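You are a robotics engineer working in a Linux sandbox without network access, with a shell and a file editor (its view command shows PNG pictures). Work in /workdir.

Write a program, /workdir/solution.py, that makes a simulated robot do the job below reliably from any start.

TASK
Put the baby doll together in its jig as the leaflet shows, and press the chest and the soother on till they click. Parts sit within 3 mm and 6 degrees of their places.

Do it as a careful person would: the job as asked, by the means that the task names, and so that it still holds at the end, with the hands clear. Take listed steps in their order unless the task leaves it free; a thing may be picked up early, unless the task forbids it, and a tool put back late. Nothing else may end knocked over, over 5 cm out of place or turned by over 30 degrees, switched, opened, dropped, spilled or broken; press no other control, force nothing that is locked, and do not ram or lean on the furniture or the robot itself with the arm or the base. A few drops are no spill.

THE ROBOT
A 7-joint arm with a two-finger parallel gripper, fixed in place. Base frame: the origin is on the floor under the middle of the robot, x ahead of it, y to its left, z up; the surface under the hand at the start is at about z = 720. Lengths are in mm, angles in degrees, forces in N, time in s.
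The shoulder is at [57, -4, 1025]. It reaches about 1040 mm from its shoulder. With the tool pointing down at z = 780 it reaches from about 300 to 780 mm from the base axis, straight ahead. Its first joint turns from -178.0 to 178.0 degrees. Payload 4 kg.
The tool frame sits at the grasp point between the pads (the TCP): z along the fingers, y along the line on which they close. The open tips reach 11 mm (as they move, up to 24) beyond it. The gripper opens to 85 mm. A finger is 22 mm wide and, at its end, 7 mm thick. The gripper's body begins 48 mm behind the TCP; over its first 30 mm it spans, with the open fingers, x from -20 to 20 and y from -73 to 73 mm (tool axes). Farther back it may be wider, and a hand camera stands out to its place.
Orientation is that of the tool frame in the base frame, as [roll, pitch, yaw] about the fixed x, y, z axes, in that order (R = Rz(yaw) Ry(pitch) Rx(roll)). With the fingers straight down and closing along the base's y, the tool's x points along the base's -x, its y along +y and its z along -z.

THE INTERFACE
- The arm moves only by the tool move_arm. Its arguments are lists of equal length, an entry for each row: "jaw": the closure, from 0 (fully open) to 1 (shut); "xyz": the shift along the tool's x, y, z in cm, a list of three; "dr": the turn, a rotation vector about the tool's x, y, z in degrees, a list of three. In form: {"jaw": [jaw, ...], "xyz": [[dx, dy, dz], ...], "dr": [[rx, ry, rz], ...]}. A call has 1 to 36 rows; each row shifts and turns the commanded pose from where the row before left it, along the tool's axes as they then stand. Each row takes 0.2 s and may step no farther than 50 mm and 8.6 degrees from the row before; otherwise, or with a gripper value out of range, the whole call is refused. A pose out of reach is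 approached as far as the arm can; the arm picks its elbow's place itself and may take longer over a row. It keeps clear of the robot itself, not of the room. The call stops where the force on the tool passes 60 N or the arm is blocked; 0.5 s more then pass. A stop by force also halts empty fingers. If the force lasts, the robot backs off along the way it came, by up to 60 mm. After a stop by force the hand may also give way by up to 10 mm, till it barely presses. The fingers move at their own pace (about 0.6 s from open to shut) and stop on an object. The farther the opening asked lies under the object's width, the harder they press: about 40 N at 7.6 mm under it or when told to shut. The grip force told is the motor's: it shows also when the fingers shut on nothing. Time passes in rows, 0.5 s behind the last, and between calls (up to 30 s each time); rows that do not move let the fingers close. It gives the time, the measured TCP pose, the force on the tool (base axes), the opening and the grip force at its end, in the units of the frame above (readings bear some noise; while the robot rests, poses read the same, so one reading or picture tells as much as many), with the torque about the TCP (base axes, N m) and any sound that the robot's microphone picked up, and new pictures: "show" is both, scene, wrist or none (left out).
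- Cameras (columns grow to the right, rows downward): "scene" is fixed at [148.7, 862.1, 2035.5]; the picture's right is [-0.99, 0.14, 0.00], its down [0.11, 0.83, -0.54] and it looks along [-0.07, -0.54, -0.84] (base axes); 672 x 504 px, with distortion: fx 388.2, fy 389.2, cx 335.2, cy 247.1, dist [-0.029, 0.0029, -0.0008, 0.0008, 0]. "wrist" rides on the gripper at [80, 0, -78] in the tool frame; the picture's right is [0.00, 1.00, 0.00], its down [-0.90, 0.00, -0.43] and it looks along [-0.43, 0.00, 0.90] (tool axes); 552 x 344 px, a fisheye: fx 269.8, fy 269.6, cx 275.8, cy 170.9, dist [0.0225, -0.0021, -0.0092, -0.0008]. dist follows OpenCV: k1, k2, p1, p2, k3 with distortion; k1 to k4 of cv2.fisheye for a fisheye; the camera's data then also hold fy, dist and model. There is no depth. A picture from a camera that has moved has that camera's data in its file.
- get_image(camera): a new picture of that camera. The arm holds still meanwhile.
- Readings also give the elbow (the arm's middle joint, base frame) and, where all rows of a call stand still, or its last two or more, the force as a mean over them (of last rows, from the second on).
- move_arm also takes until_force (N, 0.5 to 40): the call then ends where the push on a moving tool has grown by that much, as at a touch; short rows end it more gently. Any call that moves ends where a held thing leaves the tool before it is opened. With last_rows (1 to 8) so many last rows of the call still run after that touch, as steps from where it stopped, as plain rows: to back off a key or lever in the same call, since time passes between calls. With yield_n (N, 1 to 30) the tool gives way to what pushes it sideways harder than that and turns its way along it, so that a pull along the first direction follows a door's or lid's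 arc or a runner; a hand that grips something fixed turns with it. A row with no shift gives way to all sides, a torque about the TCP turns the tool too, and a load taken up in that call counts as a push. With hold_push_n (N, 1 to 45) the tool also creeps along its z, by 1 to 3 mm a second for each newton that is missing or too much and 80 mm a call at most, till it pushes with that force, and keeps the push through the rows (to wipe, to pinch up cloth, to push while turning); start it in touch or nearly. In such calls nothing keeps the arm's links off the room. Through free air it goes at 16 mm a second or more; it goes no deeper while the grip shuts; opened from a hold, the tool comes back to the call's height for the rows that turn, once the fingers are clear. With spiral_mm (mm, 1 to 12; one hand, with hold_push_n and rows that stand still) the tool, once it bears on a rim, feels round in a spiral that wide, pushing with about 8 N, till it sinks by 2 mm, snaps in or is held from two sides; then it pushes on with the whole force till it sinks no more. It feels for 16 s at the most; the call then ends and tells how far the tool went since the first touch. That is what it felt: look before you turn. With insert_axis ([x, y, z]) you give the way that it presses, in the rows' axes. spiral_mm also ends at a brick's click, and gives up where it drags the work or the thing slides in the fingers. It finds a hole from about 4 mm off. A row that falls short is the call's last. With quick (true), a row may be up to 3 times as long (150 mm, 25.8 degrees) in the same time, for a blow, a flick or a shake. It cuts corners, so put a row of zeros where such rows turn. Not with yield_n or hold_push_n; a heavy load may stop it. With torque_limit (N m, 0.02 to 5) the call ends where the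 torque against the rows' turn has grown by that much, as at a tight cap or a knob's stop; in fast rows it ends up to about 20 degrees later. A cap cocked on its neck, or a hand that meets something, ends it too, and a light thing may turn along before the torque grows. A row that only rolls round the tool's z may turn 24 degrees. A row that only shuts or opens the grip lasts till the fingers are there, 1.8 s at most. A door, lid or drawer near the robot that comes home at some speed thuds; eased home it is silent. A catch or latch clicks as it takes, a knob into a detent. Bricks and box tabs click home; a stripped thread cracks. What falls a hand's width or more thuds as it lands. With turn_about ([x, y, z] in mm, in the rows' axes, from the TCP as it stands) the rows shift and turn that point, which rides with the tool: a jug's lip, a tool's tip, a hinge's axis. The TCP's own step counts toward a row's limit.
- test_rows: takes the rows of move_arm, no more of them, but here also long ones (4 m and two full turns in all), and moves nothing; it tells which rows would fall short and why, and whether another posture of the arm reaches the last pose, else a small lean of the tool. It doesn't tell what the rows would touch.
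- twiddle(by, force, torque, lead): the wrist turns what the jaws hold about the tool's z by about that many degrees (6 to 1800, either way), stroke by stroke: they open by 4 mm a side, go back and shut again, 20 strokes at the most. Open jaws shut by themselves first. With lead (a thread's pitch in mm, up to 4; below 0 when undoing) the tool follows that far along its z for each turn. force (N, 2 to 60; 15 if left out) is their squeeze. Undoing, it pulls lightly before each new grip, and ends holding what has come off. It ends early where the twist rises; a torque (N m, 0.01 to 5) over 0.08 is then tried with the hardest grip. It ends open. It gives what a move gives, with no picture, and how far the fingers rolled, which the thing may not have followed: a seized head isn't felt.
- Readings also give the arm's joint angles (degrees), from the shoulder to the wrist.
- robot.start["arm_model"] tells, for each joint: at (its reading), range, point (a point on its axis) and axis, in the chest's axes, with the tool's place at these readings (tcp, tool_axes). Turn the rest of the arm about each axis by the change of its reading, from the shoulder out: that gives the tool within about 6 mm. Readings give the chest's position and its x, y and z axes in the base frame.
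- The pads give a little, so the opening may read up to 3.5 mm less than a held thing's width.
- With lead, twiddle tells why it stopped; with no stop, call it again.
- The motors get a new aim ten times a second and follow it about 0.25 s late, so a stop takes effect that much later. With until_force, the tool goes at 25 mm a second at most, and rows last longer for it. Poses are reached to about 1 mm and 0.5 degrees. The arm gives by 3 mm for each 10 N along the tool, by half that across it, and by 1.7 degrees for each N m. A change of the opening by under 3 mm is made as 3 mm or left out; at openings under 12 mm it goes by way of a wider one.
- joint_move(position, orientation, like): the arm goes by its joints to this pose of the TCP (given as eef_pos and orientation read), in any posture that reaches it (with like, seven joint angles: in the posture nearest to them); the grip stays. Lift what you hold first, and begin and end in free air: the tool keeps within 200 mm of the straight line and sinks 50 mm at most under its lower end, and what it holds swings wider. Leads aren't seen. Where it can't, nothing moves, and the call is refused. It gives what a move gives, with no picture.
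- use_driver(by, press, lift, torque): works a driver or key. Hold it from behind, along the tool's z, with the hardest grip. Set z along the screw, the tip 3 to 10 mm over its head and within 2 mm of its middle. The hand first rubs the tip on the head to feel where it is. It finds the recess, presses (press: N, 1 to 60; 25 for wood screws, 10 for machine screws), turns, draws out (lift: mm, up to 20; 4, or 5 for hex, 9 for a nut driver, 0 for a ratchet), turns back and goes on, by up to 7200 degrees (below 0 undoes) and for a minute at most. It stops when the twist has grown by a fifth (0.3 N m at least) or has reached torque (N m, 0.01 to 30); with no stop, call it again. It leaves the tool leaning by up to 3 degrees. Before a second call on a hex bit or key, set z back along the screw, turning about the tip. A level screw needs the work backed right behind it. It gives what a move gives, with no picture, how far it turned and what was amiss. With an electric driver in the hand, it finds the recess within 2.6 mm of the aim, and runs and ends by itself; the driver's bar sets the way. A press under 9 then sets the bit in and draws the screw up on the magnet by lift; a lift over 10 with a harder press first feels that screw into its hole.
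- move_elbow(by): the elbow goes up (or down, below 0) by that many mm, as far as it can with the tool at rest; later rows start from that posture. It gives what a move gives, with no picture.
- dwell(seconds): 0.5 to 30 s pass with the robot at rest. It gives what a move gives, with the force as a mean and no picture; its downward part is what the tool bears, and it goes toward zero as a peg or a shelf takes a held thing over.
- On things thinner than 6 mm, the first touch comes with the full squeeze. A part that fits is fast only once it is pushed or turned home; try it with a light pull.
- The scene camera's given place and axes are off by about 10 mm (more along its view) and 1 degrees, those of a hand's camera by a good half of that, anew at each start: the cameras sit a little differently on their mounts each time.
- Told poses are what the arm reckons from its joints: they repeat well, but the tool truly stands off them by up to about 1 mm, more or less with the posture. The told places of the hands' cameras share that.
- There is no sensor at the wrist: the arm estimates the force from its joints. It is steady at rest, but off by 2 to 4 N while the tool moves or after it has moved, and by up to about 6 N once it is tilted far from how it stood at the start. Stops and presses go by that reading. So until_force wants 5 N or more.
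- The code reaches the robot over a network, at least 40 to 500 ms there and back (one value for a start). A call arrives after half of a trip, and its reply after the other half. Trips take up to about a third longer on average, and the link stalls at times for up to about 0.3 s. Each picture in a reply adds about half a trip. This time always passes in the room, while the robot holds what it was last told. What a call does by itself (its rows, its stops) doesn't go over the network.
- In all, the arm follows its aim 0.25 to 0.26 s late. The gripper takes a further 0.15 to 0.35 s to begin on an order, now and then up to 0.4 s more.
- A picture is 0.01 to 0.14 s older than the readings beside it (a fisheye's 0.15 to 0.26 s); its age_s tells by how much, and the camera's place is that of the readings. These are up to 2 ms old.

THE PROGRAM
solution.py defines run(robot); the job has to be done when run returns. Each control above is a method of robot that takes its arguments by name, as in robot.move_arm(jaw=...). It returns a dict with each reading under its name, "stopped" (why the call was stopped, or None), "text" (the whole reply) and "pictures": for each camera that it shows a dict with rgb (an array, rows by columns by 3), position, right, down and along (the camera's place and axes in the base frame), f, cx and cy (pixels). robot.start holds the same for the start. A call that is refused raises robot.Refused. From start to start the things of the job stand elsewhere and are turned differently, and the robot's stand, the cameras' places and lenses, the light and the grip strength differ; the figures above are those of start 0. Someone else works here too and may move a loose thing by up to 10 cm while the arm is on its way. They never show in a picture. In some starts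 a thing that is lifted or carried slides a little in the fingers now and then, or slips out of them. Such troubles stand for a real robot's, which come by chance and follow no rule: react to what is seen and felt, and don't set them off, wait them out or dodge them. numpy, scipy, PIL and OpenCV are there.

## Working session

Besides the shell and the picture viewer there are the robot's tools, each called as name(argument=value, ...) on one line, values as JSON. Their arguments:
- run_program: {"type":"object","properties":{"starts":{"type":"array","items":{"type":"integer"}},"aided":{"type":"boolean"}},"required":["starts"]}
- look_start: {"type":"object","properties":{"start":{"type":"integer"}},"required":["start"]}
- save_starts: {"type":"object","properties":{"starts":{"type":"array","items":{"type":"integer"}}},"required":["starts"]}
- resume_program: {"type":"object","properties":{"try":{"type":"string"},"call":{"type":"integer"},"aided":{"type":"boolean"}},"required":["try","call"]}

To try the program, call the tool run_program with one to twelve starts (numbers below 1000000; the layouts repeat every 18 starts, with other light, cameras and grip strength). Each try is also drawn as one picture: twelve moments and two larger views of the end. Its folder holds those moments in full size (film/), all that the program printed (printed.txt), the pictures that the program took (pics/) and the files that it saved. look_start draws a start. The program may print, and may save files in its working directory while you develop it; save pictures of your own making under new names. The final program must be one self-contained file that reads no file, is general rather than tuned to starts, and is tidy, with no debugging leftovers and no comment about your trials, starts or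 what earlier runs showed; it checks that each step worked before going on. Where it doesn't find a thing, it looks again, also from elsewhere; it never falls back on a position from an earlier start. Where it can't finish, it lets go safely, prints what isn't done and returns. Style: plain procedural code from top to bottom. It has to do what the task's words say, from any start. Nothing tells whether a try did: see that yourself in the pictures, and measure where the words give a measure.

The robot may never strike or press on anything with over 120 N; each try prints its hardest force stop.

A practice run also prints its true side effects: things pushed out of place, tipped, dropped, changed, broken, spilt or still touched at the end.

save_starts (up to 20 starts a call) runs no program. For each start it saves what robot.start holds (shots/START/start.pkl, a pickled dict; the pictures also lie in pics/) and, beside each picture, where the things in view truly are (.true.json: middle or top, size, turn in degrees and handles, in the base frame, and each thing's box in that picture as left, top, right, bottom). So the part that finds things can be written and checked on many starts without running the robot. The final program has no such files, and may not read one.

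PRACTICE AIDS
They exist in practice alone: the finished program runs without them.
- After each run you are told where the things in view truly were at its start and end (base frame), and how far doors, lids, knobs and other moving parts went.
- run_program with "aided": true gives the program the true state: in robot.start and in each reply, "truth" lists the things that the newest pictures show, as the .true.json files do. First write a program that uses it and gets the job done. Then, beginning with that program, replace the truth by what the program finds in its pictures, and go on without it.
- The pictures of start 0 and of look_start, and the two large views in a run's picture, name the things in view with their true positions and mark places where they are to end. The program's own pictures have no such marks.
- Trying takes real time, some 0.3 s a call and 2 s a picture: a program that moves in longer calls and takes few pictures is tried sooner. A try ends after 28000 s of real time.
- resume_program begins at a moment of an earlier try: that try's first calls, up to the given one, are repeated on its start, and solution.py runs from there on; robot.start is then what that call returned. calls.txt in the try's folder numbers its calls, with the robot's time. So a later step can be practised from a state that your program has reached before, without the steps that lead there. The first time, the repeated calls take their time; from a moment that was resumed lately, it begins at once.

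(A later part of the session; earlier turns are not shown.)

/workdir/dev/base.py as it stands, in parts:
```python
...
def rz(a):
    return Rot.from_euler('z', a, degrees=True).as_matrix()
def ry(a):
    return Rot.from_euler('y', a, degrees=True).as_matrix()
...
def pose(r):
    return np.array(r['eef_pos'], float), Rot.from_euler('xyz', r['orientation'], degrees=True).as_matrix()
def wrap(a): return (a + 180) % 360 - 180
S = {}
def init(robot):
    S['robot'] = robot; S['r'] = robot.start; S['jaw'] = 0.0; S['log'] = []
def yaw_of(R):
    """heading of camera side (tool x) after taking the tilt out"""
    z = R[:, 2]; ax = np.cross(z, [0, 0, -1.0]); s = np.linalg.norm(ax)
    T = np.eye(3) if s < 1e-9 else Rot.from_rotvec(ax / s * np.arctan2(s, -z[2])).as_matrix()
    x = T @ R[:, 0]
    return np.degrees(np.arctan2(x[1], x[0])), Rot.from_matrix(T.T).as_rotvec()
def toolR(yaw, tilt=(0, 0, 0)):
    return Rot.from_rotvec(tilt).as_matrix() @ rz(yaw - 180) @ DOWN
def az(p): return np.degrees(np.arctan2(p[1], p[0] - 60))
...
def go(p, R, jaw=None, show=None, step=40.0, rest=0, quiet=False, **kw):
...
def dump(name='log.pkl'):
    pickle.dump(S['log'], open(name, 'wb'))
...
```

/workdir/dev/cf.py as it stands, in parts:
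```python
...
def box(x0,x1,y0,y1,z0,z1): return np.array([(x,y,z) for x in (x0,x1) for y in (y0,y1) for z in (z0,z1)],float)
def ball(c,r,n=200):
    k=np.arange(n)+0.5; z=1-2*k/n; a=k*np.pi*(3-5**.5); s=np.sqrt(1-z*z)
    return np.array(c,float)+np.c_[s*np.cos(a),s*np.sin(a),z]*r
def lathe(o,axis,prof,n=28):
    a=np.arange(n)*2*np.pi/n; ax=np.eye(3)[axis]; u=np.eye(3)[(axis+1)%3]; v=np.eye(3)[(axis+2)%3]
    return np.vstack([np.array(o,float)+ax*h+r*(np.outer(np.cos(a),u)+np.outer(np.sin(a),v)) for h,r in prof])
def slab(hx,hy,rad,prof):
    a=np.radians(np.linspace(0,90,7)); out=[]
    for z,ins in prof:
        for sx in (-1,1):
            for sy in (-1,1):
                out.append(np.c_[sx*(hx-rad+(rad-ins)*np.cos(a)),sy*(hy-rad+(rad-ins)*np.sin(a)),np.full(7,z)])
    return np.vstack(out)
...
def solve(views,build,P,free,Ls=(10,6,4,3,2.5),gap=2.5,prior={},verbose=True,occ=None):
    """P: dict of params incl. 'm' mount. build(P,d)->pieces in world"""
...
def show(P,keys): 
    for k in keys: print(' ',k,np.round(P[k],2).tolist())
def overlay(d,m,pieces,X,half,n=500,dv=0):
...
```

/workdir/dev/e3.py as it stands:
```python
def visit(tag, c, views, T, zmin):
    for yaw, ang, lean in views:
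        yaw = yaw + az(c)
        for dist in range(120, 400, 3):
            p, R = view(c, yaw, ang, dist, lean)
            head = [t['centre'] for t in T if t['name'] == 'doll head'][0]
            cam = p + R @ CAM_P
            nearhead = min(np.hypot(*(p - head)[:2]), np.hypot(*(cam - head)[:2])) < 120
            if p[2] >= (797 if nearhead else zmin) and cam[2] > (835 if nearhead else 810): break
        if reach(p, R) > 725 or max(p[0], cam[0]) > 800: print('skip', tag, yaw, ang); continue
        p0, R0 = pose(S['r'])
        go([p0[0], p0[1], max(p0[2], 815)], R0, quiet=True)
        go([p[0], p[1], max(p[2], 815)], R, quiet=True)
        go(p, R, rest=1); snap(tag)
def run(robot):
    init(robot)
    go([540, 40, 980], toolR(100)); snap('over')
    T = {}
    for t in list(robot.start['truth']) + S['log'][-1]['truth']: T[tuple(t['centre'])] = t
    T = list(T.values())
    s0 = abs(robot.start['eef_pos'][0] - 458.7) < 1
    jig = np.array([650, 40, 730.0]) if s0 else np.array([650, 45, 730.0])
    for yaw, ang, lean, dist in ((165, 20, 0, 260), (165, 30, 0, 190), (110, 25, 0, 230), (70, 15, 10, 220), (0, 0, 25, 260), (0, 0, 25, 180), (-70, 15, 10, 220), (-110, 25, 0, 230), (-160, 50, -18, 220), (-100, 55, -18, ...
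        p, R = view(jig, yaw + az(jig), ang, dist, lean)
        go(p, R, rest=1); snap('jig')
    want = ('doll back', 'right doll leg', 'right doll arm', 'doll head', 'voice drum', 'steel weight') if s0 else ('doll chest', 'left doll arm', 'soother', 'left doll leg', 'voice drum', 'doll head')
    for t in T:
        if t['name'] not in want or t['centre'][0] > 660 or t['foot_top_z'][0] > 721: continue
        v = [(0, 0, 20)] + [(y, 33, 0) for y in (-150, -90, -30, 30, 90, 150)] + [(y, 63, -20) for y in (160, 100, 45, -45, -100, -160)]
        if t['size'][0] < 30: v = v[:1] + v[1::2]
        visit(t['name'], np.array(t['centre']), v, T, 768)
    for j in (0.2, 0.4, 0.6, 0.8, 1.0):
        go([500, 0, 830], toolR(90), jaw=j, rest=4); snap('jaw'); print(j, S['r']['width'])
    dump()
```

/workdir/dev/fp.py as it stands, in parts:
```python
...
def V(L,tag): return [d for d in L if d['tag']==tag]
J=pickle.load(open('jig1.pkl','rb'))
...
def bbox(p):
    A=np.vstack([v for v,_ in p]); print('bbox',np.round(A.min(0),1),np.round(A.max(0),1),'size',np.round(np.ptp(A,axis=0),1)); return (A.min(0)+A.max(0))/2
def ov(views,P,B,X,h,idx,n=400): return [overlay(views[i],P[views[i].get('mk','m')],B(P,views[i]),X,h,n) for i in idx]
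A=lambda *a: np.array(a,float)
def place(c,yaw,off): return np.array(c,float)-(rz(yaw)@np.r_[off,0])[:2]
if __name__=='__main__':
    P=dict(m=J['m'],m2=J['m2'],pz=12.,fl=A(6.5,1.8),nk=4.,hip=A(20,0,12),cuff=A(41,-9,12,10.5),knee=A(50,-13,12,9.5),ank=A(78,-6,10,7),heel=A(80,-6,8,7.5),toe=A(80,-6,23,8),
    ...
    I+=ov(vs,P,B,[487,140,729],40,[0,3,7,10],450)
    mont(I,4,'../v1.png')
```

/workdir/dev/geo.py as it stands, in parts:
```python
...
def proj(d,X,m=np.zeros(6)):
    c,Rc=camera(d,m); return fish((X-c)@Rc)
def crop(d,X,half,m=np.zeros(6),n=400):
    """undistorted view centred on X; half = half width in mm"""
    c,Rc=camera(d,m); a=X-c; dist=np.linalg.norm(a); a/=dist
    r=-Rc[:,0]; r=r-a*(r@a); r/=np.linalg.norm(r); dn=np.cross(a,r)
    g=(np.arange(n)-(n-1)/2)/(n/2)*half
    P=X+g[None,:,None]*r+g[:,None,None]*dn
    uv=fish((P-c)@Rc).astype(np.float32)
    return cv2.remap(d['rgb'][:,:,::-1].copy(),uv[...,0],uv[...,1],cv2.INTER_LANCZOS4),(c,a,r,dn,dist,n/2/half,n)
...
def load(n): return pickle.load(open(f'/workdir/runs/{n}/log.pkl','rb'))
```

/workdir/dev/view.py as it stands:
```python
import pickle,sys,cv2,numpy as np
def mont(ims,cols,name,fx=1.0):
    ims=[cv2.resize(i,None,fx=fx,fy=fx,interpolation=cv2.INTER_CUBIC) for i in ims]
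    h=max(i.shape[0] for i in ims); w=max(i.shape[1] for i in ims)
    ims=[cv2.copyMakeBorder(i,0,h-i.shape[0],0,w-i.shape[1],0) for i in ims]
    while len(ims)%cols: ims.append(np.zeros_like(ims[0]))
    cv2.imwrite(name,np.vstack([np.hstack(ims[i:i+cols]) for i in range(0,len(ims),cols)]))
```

View /workdir/v1.png

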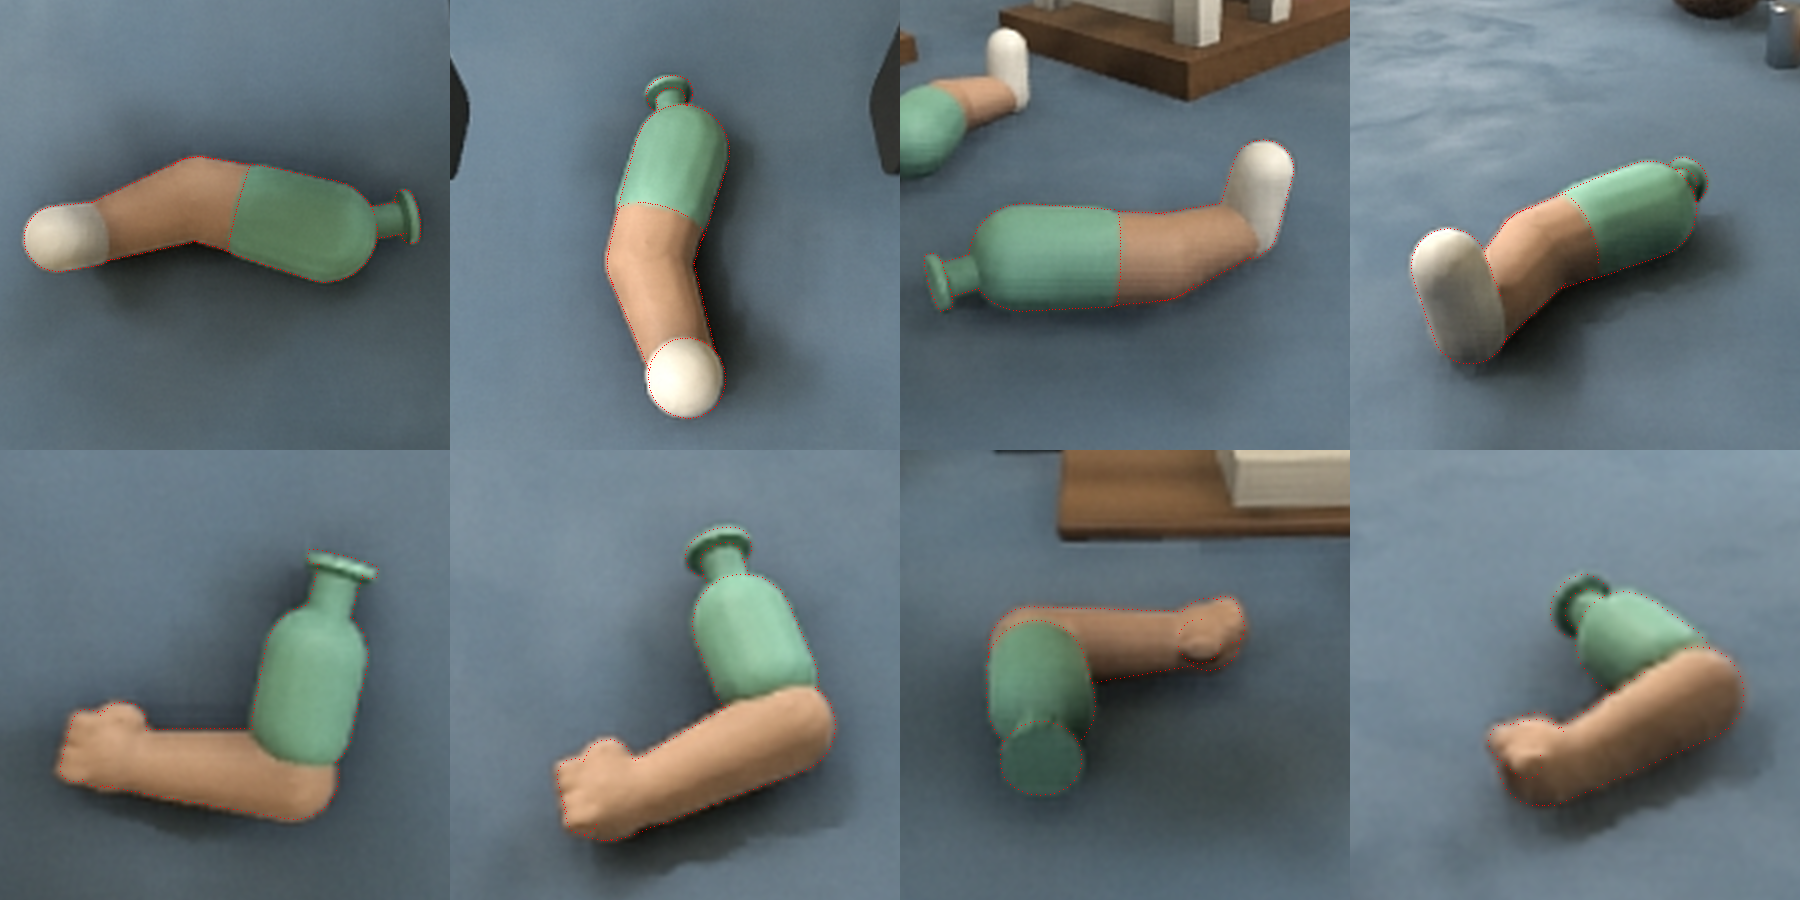

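```bash
cd /workdir/dev; cat > fq.py <<'E'
from fp import *
def back(P): return [(slab(P['h'][0],P['h'][1],P['h'][2],[(0,P['bi']),(P['bz']*.3,P['bi']*.3),(P['bz'],0),(P['tz']-1,0),(P['tz'],.6)]),'green')]
def chest(P):
    o=[(slab(P['h'][0],P['h'][1],P['h'][2],[(0,0),(P['bz'],0),(P['bz']+(P['tz']-P['bz'])*.45,P['bi']*.1),(P['bz']+(P['tz']-P['bz'])*.8,P['bi']*.42),(P['tz'],P['bi'])]),'green')]
    for s in (-1,1): o.append((lathe([P['col'][0],s*P['col'][1],0],2,[(P['tz'],1),(P['col'][2],1)])*1.0,'cream')); V=o[-1][0]; c=A(P['col'][0],s*P['col'][1]); V[:,:2]=c+(V[:,:2]-c)*P['col'][3:5]
    for x in P['bt'][:3]: o.append((lathe([x,0,0],2,[(P['tz'],P['bt'][3]),(P['bt'][4],P['bt'][3])]),'cream'))
    return o
def ortho(views,m,T,z,hx,hy,s=10):
    gx,gy=np.meshgrid(np.arange(-hx,hx,1/s),np.arange(hy,-hy,-1/s)); X=np.stack([gx,gy,gx*0+z],-1)@rz(T[3]).T+T[:3]
    I=[]
    for d in views:
        uv=proj(d,X,m).astype(np.float32); I.append(cv2.remap(d['rgb'][:,:,::-1].astype(np.float32),uv[...,0],uv[...,1],cv2.INTER_CUBIC))
    im=np.clip(np.mean(I,0)*1.4,0,255).astype(np.uint8)
    for x in range(-hx//5*5+5,hx,5):
        for y in range(-hy//5*5+5,hy,5): cv2.circle(im,(int((x+hx)*s),int((hy-y)*s)),2 if x%10==0 and y%10==0 else 1,(0,0,255) if x and y else (255,0,0),-1)
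    return im
if __name__=='__main__':
    P=dict(m=J['m'],m2=J['m2'],h=A(38,29,10),bi=2.,bz=3.,tz=19.5,T=A(642,245,720,-168))
    B=lambda P,d: put(back(P),P['T']); vs=V(L,'doll back')
    fr=['T','h','bi','bz','tz']
    P=solve(vs,B,P,fr,Ls=(8,6,4,3,2.5,2.5),gap=2,occ=finger_occ,prior={'T':A(5,5,.01,5)}); show(P,fr)
    pickle.dump(P,open('back.pkl','wb'))
    mont([ortho(vs[:7],P['m'],P['T'],z,44,34) for z in (19.5,23.5,12,12)][:3]+[ortho(vs[:7],P['m'],P['T'],10,44,34)],2,'../v1.png')
    P=dict(m=J['m'],m2=J['m2'],h=A(38,29,10),bi=5.,bz=9.,tz=14.,T=A(483,162,720,58),col=A(-25,10.5,14.6,9,10),bt=A(-9,4,17,2.7,15.5))
    B=lambda P,d: put(chest(P),P['T']); vs=[d for d in V(M,'doll chest')]
    fr=['T','h','bi','bz','tz','col','bt']
    P=solve(vs,B,P,fr,Ls=(8,6,4,3,2.5,2.5),gap=2,occ=finger_occ,prior={'T':A(5,5,.01,5)}); show(P,fr)
    pickle.dump(P,open('chest.pkl','wb'))
    I=ov(vs,P,B,[483,162,728],52,[0,10],400)
    P=dict(m=J['m'],m2=J['m2'],T=A(516,-69,720,0),a=A(0,2,4,2.2),b=A(4,5,5,7,6.5,7),c=A(6,6,15,5.8,16,5))
    so=lambda P:[(lathe([0,0,0],2,P[k].reshape(-1,2)),'pink') for k in 'abc']
    B=lambda P,d: put(so(P),P['T']); vs=V(M,'soother')[:3]+V(M,'soother')[5:]; fr=['T','a','b','c']
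    P=solve(vs,B,P,fr,Ls=(6,4,3,2.5,2.5),gap=1,occ=finger_occ,prior={'T':A(5,5,.01,5),'a':1,'b':1,'c':1}); show(P,fr)
    I+=ov(vs,P,B,[516,-69,728],15,[3,4],400)
    P=dict(m=J['m'],m2=J['m2'],T=A(629,-115,720,0),a=A(0,12.5,1,13,25,13,26,12.3))
    B=lambda P,d: put([(lathe([0,0,0],2,P['a'].reshape(-1,2),40),'red')],P['T']); vs=V(L,'voice drum'); fr=['T','a']
    P=solve(vs,B,P,fr,Ls=(6,4,3,2.5,2.5),gap=1,occ=finger_occ,prior={'T':A(5,5,.01,5),'a':1}); show(P,fr)
    I+=ov(vs,P,B,[629,-115,733],25,[2],400)
    I+=[crop(d,A(548,-29,733),25,J['m'],400)[0] for d in V(L,'steel weight')[1:6:2]]
    mont(I,4,'../v2.png')
E
time python3 fq.py
```

```text
med abs px [0.51, 0.71, 0.3, 0.35, 0.26, 0.4, 0.89, 0.52, 0.37, 0.5, 0.36] found ['245/255', '239/250', '223/253', '220/250', '225/251', '237/252', '236/247', '151/162', '165/174', '159/174', '114/123']
  T [642.3, 245.08, 720.0, -167.9]
  h [37.81, 28.88, 10.09]
  bi 4.1
  bz 4.09
  tz 19.01
med abs px [0.29, 0.43, 0.18, 0.19, 0.28, 0.13, 0.15, 0.22, 0.22, 0.3, 0.23, 0.53, 0.26] found ['340/355', '297/361', '296/335', '223/308', '224/287', '165/242', '165/242', '167/242', '173/241', '91/127', '137/192', '138/209', '208/211']
  T [482.3, 162.41, 720.0, 58.49]
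  h [37.66, 28.72, 9.88]
  bi 6.07
  bz 11.57
  tz 15.6
  col [-26.24, 9.53, 15.73, 9.28, 10.56]
  bt [-9.07, 4.86, 18.83, 2.81, 16.48]
med abs px [0.21, 0.16, 0.16, 0.18, 0.22] found ['80/80', '92/92', '94/94', '73/73', '73/73']
  T [516.09, -69.01, 720.0, 0.53]
  a [0.27, 2.1, 4.0, 2.25]
  b [3.93, 5.06, 5.12, 6.91, 6.55, 7.02]
  c [6.0, 6.05, 14.94, 5.81, 15.95, 5.0]
med abs px [1.28, 0.47, 0.5, 1.17, 0.2, 0.19, 0.34] found ['171/171', '202/202', '187/203', '194/202', '118/118', '160/161', '161/161']
  T [628.9, -115.08, 720.0, 2.68]
  a [0.26, 12.49, -0.01, 12.73, 24.35, 12.82, 25.51, 11.94]
real	0m2.955s
user	0m3.559s
sys	0m0.482s
```

View /workdir/v1.png

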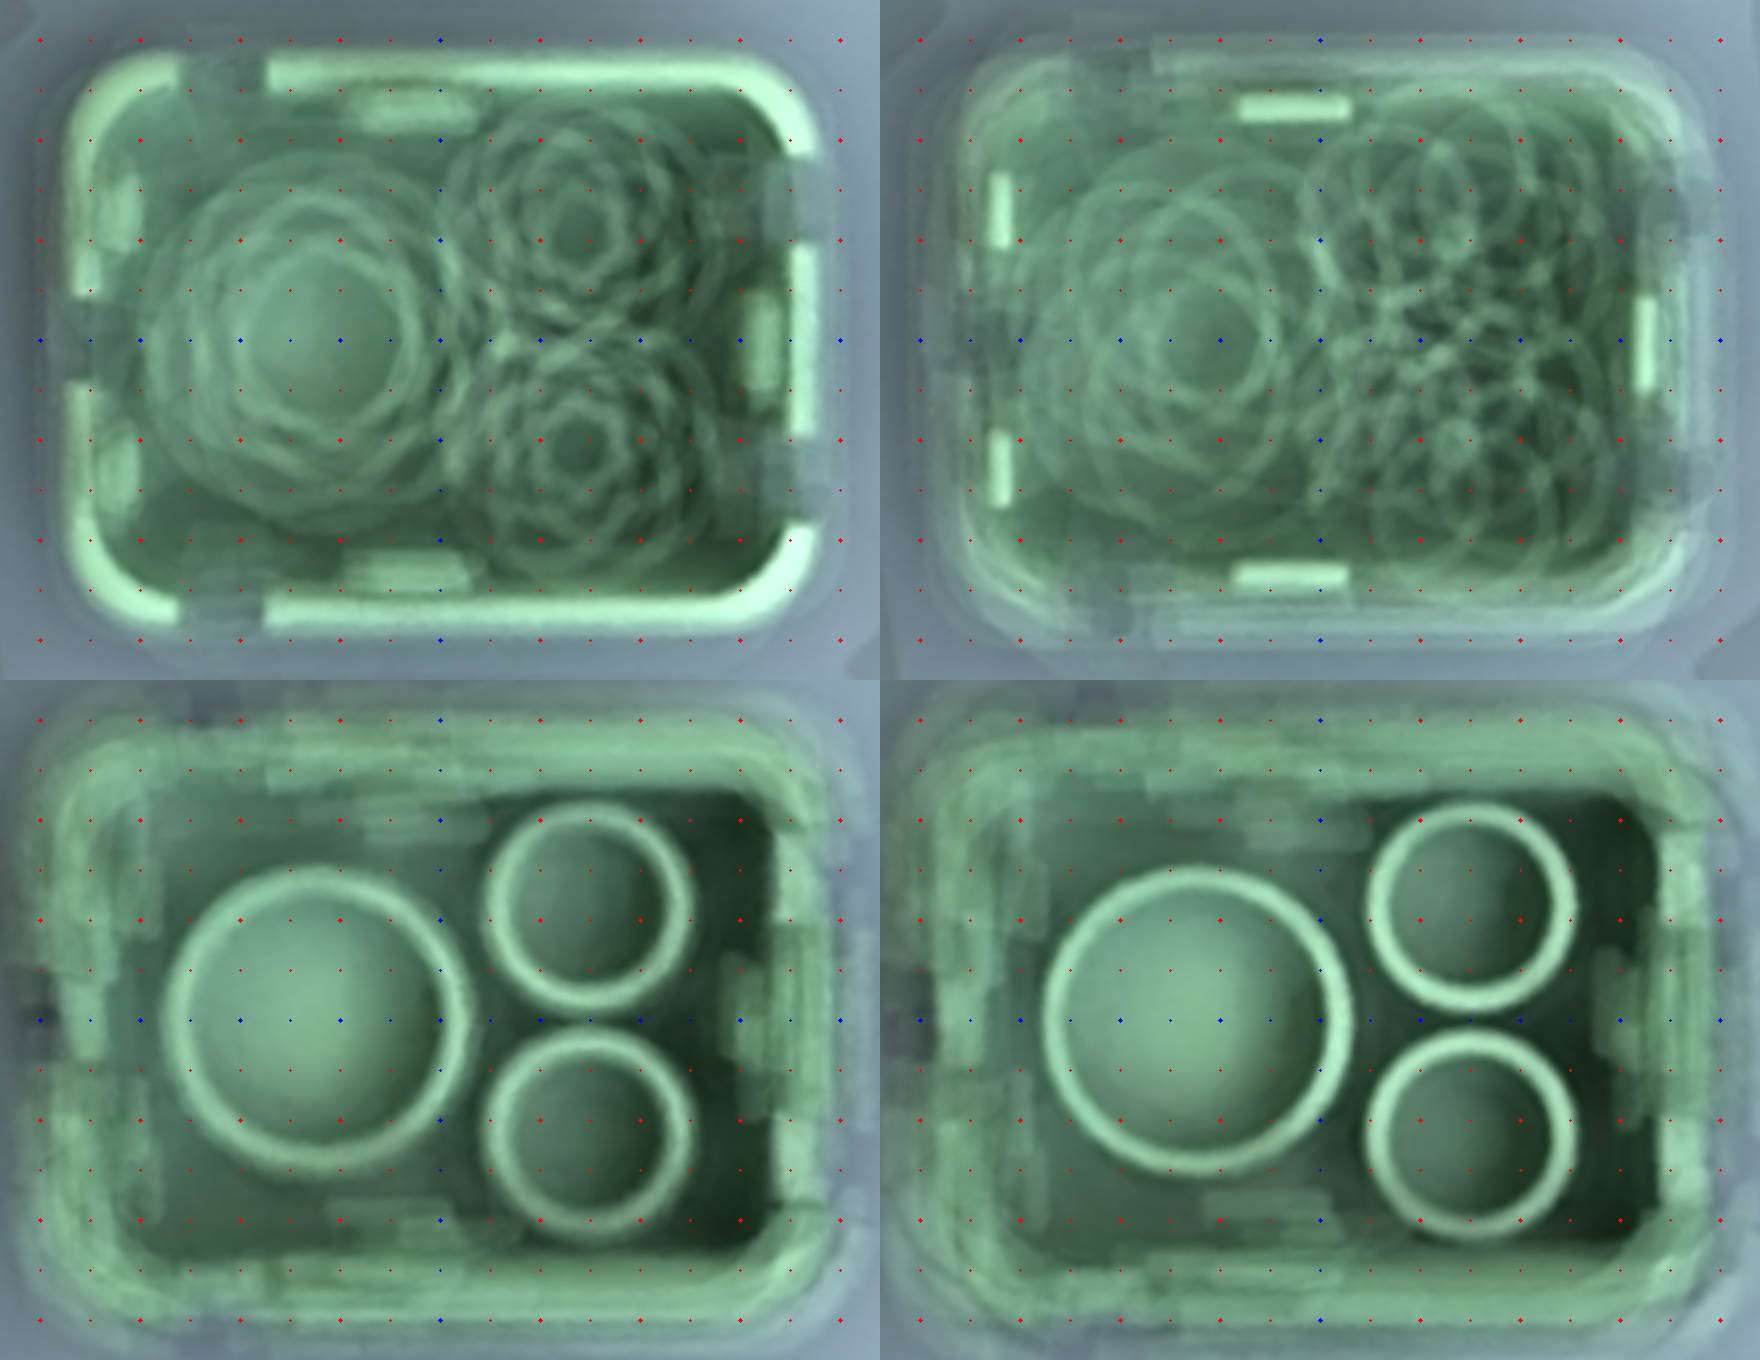

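View /workdir/v2.png

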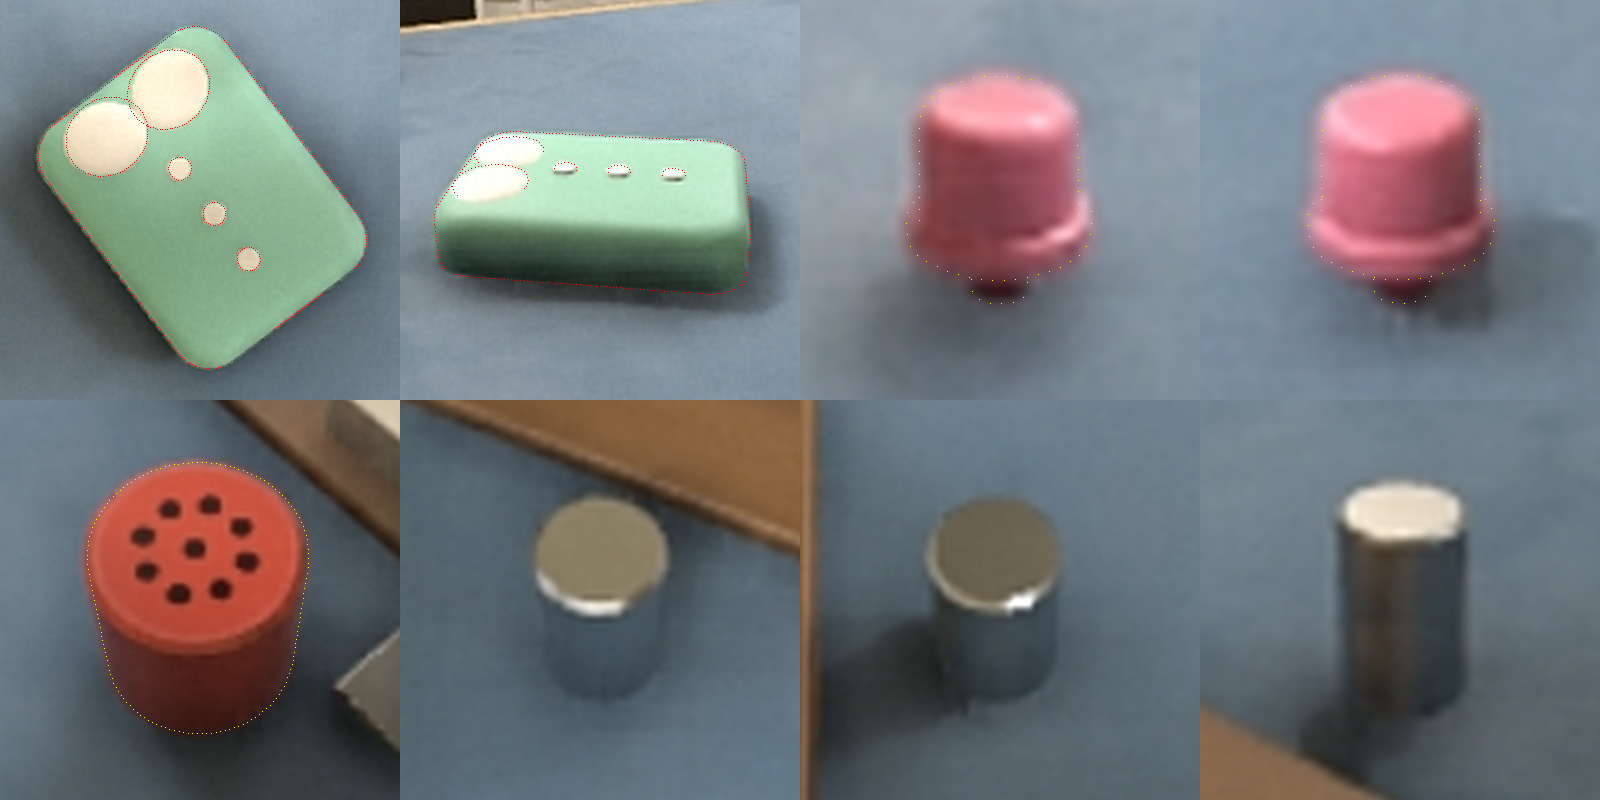

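```bash
cd /workdir/dev; cat > fh.py <<'E'
from fq import *
def ell(p,n=300,pitch=0): return ball([0,0,0],p[3:6],n)@ry(pitch).T+p[:3]
def head(P):
    z=P['pz']
    o=[(lathe([0,0,z],0,[(0,P['fl'][0]),(-P['fl'][1],P['fl'][0])]),'skin'),(lathe([0,0,z],0,[(-P['fl'][1],P['nk']),(-12,P['nk'])]),'skin'),
       (lathe([0,0,z],0,[(P['co'][0],P['co'][1]),(-18,P['co'][2])]),'skin')]
    Y=lambda q: np.r_[q[0],0,q[1:5]]
    o.append((np.vstack([ell(Y(P['cr']),600,P['cr'][5]),ell(Y(P['fh']),400),ell(Y(P['jaw']),400,P['jaw'][5])]),'skin'))
    for s in (-1,1):
        o.append((ball(P['ck'][:3]*[1,s,1],P['ck'][3]),'skin')); o.append((ell(P['ear'],100)*[1,s,1],'skin'))
    o.append((ball([P['no'][0],0,P['no'][1]],P['no'][2],60),'skin')); o.append((ball([P['ch'][0],0,P['ch'][1]],P['ch'][2],100),'skin'))
    o.append((lathe([P['mo'][0],0,0],2,[(P['mo'][1]-1.5,P['mo'][2]),(P['mo'][1]-.6,P['mo'][2]),(P['mo'][1],P['mo'][2]-.8)]),'lip'))
    return o
if __name__=='__main__':
    P=dict(m=J['m'],m2=J['m2'],pz=21.,fl=A(6.5,2),nk=4.,co=A(-9,9.5,9),cr=A(-45,27,28,26,27,0),fh=A(-48,36,22,21,21),jaw=A(-28,33,19,23,22,0),ck=A(-28,13,45,11),ear=A(-40,27.5,24,7,2.5,5),no=A(-36,55,3.5),ch=A(-16,46,5),mo=A(-26,58,5.5),
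        a=place([510,47],-9,[-37,0]),ya=-9.)
    B=lambda P,d: put(head(P),np.r_[P['a'],720,P['ya']]); vs=V(L,'doll head')
    fr=['a','ya','pz','fl','nk','co','cr','fh','jaw','ck','ear','no','ch','mo']
    pr={'ck':2,'ear':2,'no':1,'ch':2,'cr':A(5,5,5,5,5,20),'jaw':A(5,5,5,5,5,20)}
    P=solve(vs,B,P,fr,Ls=(10,8,6,5,4),gap=2.5,occ=finger_occ,prior=pr,verbose=False)
    P=solve(vs,B,P,fr,Ls=(6,4,3,2.5,2.5),gap=2,occ=finger_occ,prior=pr); show(P,fr); c=bbox(head(P)); print(P['a']+(rz(P['ya'])@c)[:2])
    pickle.dump(P,open('head.pkl','wb'))
    mont(ov(vs,P,B,[510,47,750],46,[0,2,3,6,8,9,10,11],420),4,'../v1.png')
    vs=V(L,'jaw'); mont([d['rgb'][130:,100:450,::-1]*1.0*2 for d in [V(L,'over')[0]]+vs],3,'../v2.png',1.5)
E
time python3 fh.py
```

```text
med abs px [1.12, 0.5, 0.35, 0.52, 0.25, 0.42, 0.64, 0.25, 0.24, 0.32, 0.31, 0.23, 0.29] found ['218/221', '200/207', '228/230', '231/231', '235/236', '223/224', '199/206', '134/136', '141/142', '159/163', '152/153', '155/160', '135/139']
  a [546.75, 40.84]
  ya -9.46
  pz 20.82
  fl [6.26, 2.0]
  nk 4.03
  co [-8.52, 9.22, 10.78]
  cr [-44.16, 26.19, 29.52, 26.39, 28.6, 3.79]
  fh [-43.52, 34.78, 24.97, 22.47, 20.7]
  jaw [-29.01, 33.03, 18.65, 20.76, 20.48, 7.03]
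  ck [-29.34, 9.71, 41.5, 10.65]
  ear [-37.51, 26.46, 25.16, 6.8, 2.53, 4.41]
  no [-35.67, 54.81, 3.17]
  ch [-17.89, 41.97, 7.28]
  mo [-25.53, 55.0, 5.04]
bbox [-73.6 -29.   -2.4] [ 0.  29.  57.9] size [73.6 57.9 60.3]
[510.44780246  46.88920365][ WARN:0@4.428] global loadsave.cpp:1063 imwrite_ Unsupported depth image for selected encoder is fallbacked to CV_8U.

real	0m4.632s
user	0m6.665s
sys	0m0.168s
```

View /workdir/v1.png

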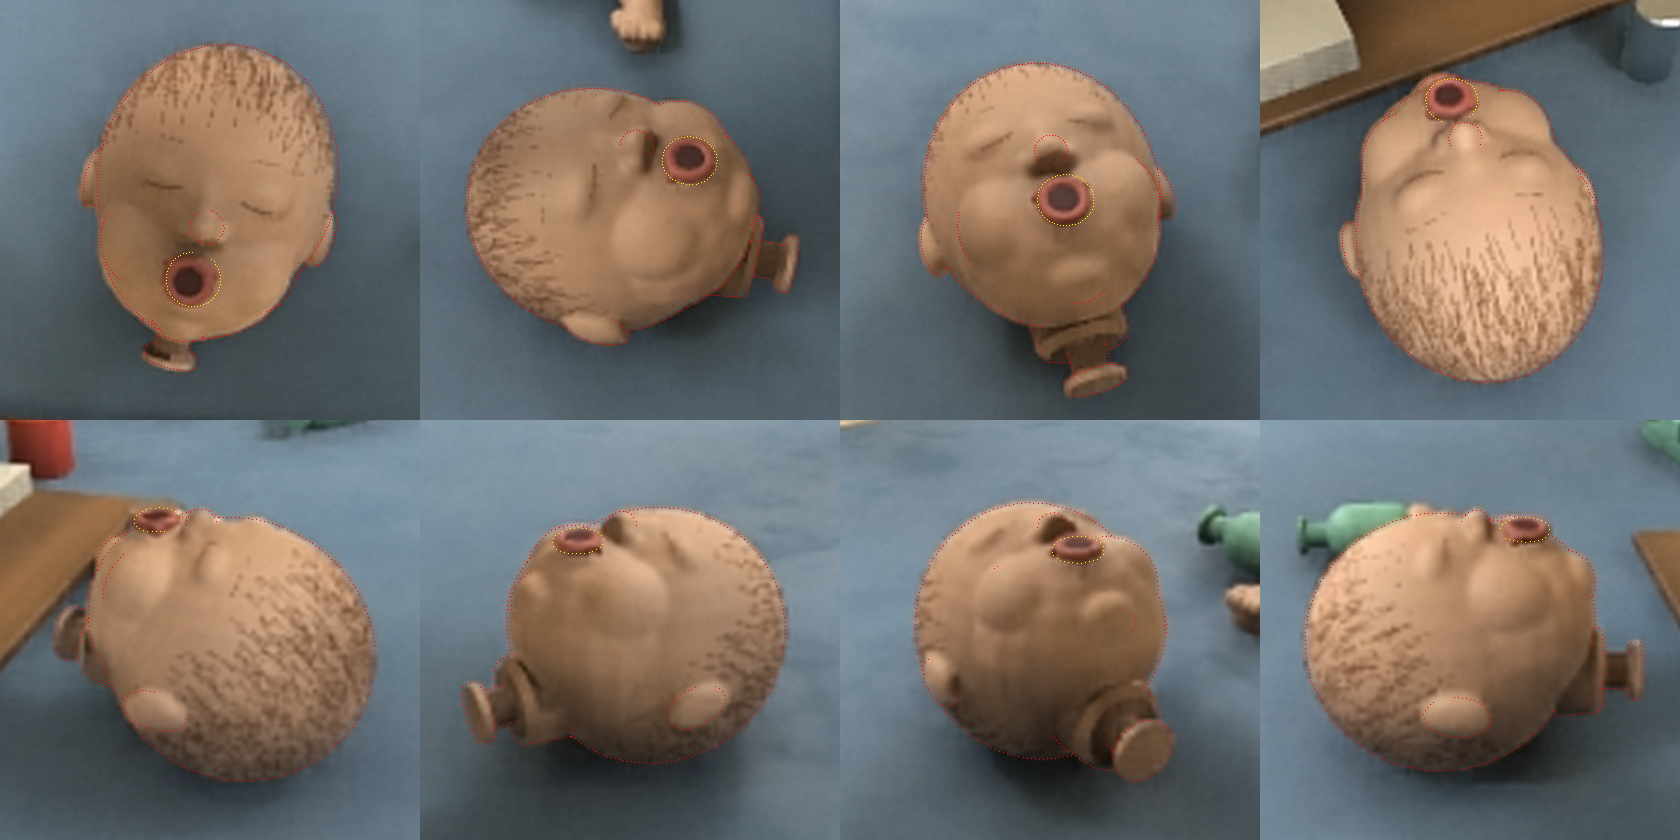

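View /workdir/v2.png

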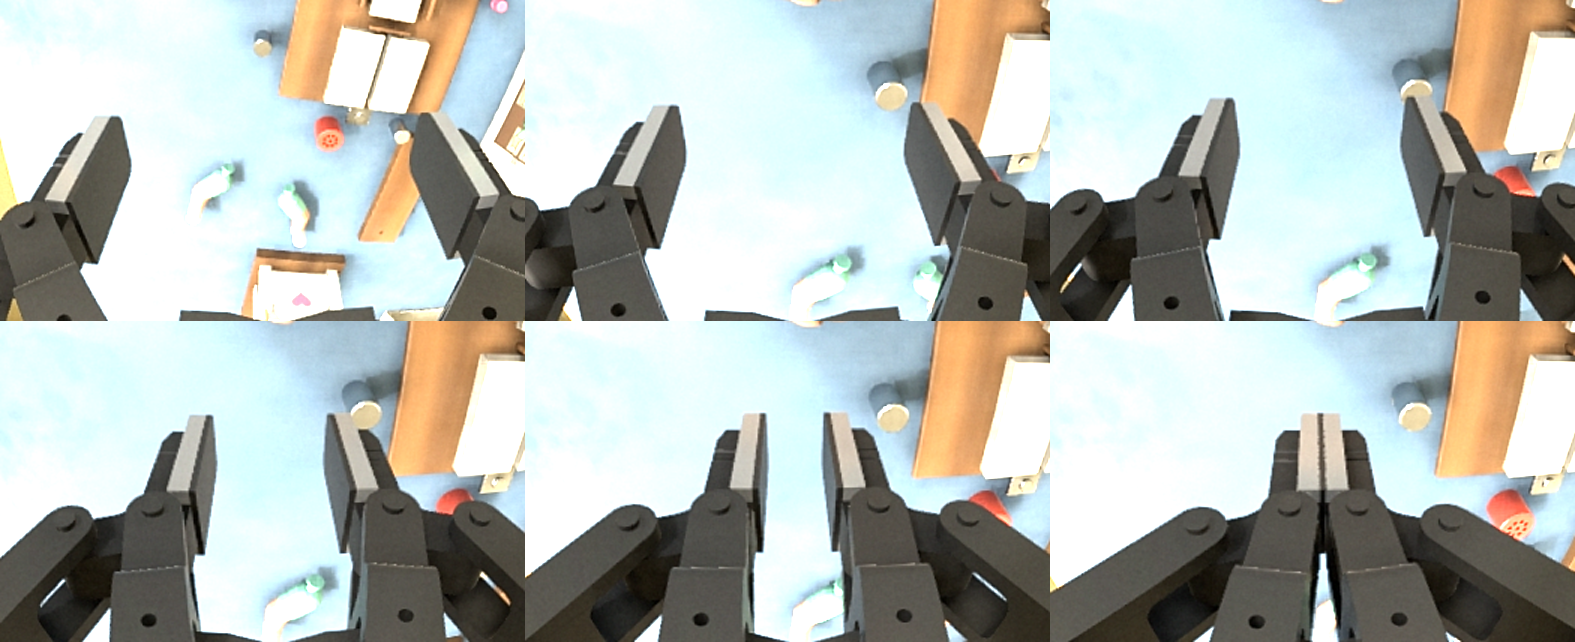

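```bash
cd /workdir/dev; cat > kin.py <<'E'
from geo import *
AM=pickle.load(open('/workdir/shots/0/start.pkl','rb'))['arm_model']
AX=np.array(AM['axis']); AX/=np.linalg.norm(AX,axis=1)[:,None]; PT=np.array(AM['point'])+[0,0,1024.8]; AT=np.array(AM['at']); TCP=np.array(AM['tcp'])+[0,0,1024.8]; TA=np.array(AM['tool_axes']).T
def fk(q):
    R=np.eye(3); t=np.zeros(3); ax=[]; pt=[]
    for a,p,d in zip(AX,PT,np.radians(q-AT)):
        ax.append(R@a); pt.append(R@p+t); Q=cv2.Rodrigues(a*d)[0]; t=t+R@(p-Q@p); R=R@Q
    p=R@TCP+t; ax=np.array(ax); pt=np.array(pt)
    return p,R@TA,np.vstack([np.cross(ax,p-pt).T,ax.T])
def track(q,p,R,W,k=None):
    for _ in range(3):
        a,Ra,J=fk(q); e=np.r_[p-a,cv2.Rodrigues(R@Ra.T)[0].ravel()]
        Jp=(J*W).T@np.linalg.inv((J*W)@J.T+np.diag([1,1,1,1e-6,1e-6,1e-6]))
        q=q+np.degrees(Jp@e)
    return q
def path(q,p,R,W):
    p0,R0,_=fk(q); y0,t0=yaw_of(R0); y1,t1=yaw_of(R); f0=wrap(y0-az(p0)); f0=q[6]+wrap(f0-q[6]); f1=wrap(y1-az(p)); dy=f1-f0+az(p)-az(p0)
    n=int(max(np.linalg.norm(p-p0)/20,abs(dy)/4,np.degrees(np.linalg.norm(t1-t0))/4))+1
    for i in range(1,n+1): q=track(q,p0+(p-p0)*i/n,toolR(y0+dy*i/n,t0+(t1-t0)*i/n),W)
    return q
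if __name__=='__main__':
    L=load('005_start0')
    for a,b in list(zip(L,L[1:]))[:26]:
        q=np.array(a['q']); p,R,_=fk(q); e=np.round(p-a['pose'][0],1)
        W=np.ones(7); pb,Rb=b['pose']
        if b['tag']!='jig':
            q=path(q,np.r_[p[:2],max(p[2],815)],R,W); q=path(q,np.r_[pb[:2],max(pb[2],815)],Rb,W)
        q=path(q,pb,Rb,W)
        print(e,np.round(b['q']).astype(int),np.round(q-b['q']).astype(int))
E
python3 kin.py
```

```text
[-0.2 -0.   0.5] [-17  52 -47  68  37  74 142] [0 0 0 0 0 0 0]
[-0.   0.2 -0. ] [-17  57 -45  74  40  65 138] [ 0  0  1  0 -1  0  0]
[ 0.8 -0.2  0.5] [-10  51 -33  70  28  67  90] [0 0 0 0 0 0 0]
[ 0.6 -0.5  0.5] [-17  50 -29  74  14  58  64] [0 0 0 0 0 0 0]
[-0.2 -0.1 -0.4] [  2  29  -2 108   2  18  -2] [0 0 0 0 0 0 0]
[0.2 0.8 0.3] [  3  38  -1 111   3   6  -2] [0 0 0 0 0 0 0]
[-0.3  0.1 -0.2] [ 25  48  29  75 -14  58 -64] [0 0 0 0 0 0 0]
[-0.2 -0.3 -0.5] [ 19  50  34  71 -27  67 -90] [0 0 0 0 0 0 0]
[-0.6 -0.3 -0.1] [  17   39   32  107  -56   35 -104] [0 0 0 0 0 0 0]
[-0.3  0.2  0.4] [ -3  53  19  74 -37  64 -60] [0 0 0 0 0 0 0]
[-0.1  0.1 -0.3] [ 23  45   1 100  -5  14   4] [ 0  0  0  0 -1  0  1]
[0.2 0.1 0.2] [  40   64   41   61  -40   67 -128] [0 0 0 0 0 0 0]
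[-0.4 -0.4 -0.4] [ 36  61  30  62 -29  63 -74] [0 0 0 0 0 0 0]
[ 0.3 -0.3  0.3] [ 30  59  17  64 -16  59 -20] [0 0 0 0 0 0 0]
[-0.  -0.4 -0.3] [24 59  3 63 -3 59 32] [0 0 0 0 0 0 0]
[-0.1  0.3 -0. ] [ 18  60 -11  62  11  59  84] [ 0  0  1  0 -1  0  1]
[-0.3  0.3 -0. ] [ 13  62 -23  60  23  62 137] [ 0  0 -1  0  1  0  0]
[0.2 0.1 0.6] [ 25  46  -8 100  43  22 115] [ 0  0  1  0 -1  0  1]
[-0.1 -0.5 -0.4] [39 60  2 64 21 59 74] [0 0 0 0 0 0 0]
[ 0.4 -0.2 -0.2] [ 18  61  24  65 -45  67 -61] [ 0  0 -1  0  1  0  0]
[-0.6  0.6  0.2] [ 34  42  32 110 -67  34 -91] [0 0 0 0 0 0 0]
[-0.2  0.4 -0.2] [-26  37  -1 124 -26  -2  26] [ 0  0  0  0 -3  0  3]
[-0.1 -0.9 -0.3] [   6   58   56   94  -55   59 -108] [ 0  0 -1  0  1  0  0]
[ 0.1  0.2 -0.3] [  1  52  43  94 -44  52 -55] [0 0 0 0 0 0 0]
[ 0.3 -0.1  0.3] [ -8  48  28  96 -31  44  -5] [0 0 1 0 0 0 0]
[0.4 0.8 0.2] [-18  46  13  96 -15  40  43] [0 0 0 0 0 0 0]
```

```bash
cd /workdir/dev; cat > ff.py <<'E'
from fq import *
import cf
old=cf.like
def like2(c,cls):
    if cls=='black':
        l=np.log(np.maximum(c,0)+6); return 1/(1+(((l[...,0]-l[...,1]+.02)**2+(l[...,2]-l[...,1]-.04)**2)/(.12**2*1.5))**2)
    return old(c,cls)
cf.like=like2
def fing(P,d):
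    p,R=d['pose']; w=d['width']/2+P['dw']; e=P['e']+np.sqrt(57.5**2-(w-P['c'])**2)-44; o=[]
    for s in (-1,1):
        o.append(((box(-P['hx'],P['hx'],w,w+P['th'],e-37.5,e)*[1,s,1]+P['off'])@R.T+p,'black'))
        o.append(((np.vstack([box(-P['f'][0],P['f'][0],w+6,w+P['f'][1],e-30,e-P['f'][2]),box(-P['f'][0],P['f'][0],w+6,w+P['f'][3],e-38,e-30)])*[1,s,1]+P['off'])@R.T+p,'black'))
        o.append(((box(-20,20,w-1,w+40,e-90,e-36)*[1,s,1]+P['off'])@R.T+p,None))
    return o
for LL,mk in ((L,'m'),(M,'m2')):
    vs=V(LL,'jaw')+V(LL,'over')+V(LL,'voice drum')[:2]
    for i,d in enumerate(vs): d['key']=i
    P=dict(m=J['m'],m2=J['m2'],dw=0.,e=11.,c=5.5,hx=11.,th=7.,off=A(0,0,0),f=A(7,13,13,15))
    fr=['dw','e','c','hx','th','off','f']
    P=solve(vs,fing,P,fr,Ls=(6,4,3,2.5,2.5),gap=1.5,prior={'off':A(3,3,.01)}); show(P,fr); print([d['width'] for d in vs])
mont([overlay(vs[i],P[mk],[(a,'x') for a,c in fing(P,vs[i]) if c],vs[i]['pose'][0],60,500) for i in (1,3,5)],3,'../v1.png')
E
python3 ff.py; cat > e4.py <<'E'
def step(d, n=1, rest=1, **kw):
    p0, R0 = pose(S['r'])
    r = S['r'] = S['robot'].move_arm(jaw=[S['jaw']]*(n+rest), xyz=[(R0.T@np.array(d)/10/n).tolist()]*n+[[0,0,0]]*rest, dr=[[0,0,0]]*(n+rest), **kw)
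    print('step', d, kw, 'moved', np.round(pose(r)[0]-p0,1), 'at', r['eef_pos'], r['orientation'], 'F', r['wrist_force'], r['stopped'], 'w', r['width'], r['time_s'])
    return r
def run(robot):
    init(robot)
    go([560,-130,770], toolR(90), jaw=1.0, rest=2)
    for i in range(3): step([0,0,0])
    for i in range(4): step([0.3,0,0])
    for i in range(4): step([0,-0.5,0])
    for i in range(3): step([0,0,-3])
    for i in range(3): step([-1,1,0])
    print(step([0,0,-25],n=10,rest=0,until_force=5)['text'])
    step([0,0,0],rest=2); step([0,0,0],rest=2)
    step([0,0,-1]); step([0,0,-1]); step([0,0,-3]);  step([0,0,0],rest=2); step([0,0,10])
    print(step([0,0,-12],n=12,rest=0,until_force=5)['text'])
    print(step([0,0,0],n=8,rest=0,hold_push_n=40)['text'])
    step([0,0,0],rest=2); step([0,0,10]); step([0,0,0],rest=2)
    go([560,-130,900], toolR(90))
    r=S['r']=robot.joint_move(position=[600,100,900],orientation=[180,0,-60],like=[10,45,0,70,0,60,-70]); print(r['text'])
    r=S['r']=robot.joint_move(position=[600,100,900],orientation=[180,0,120],like=[10,45,0,70,0,60,110]); print(r['eef_pos'],r['orientation'],r['joint angles'],r['time_s'])
    r=S['r']=robot.joint_move(position=[600,100,900],orientation=[180,0,-130],like=[30,50,40,70,-30,60,-130]); print(r['eef_pos'],r['orientation'],r['joint angles'],r['time_s'])
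    print(robot.test_rows(jaw=[1],xyz=[[0,0,5]],dr=[[0,0,100]]))
E
cd ..; cat dev/base.py dev/e4.py > solution.py
```

```text
med abs px [0.23, 0.18, 0.3, 0.21, 0.66, 0.21, 0.19, 0.18] found ['212/214', '200/205', '194/199', '154/188', '51/83', '217/228', '214/227', '116/228']
  dw 0.1
  e 12.11
  c 5.38
  hx 9.87
  th 8.08
  off [-1.18, 0.34, 0.0]
  f [8.28, 12.7, 7.07, 13.93]
[68.2, 51.1, 33.9, 17.2, 0.0, 85.0, 85.0, 85.0]
med abs px [0.18, 0.18, 0.24, 0.22, 1.39, 0.18, 0.17, 0.22] found ['210/213', '201/205', '194/201', '171/190', '53/89', '212/223', '216/221', '223/223']
  dw 0.08
  e 11.73
  c 5.67
  hx 9.75
  th 8.06
  off [-1.36, 0.26, 0.0]
  f [8.31, 13.07, 6.68, 13.63]
[68.0, 51.2, 34.1, 17.2, 0.0, 85.2, 85.2, 85.2]
```

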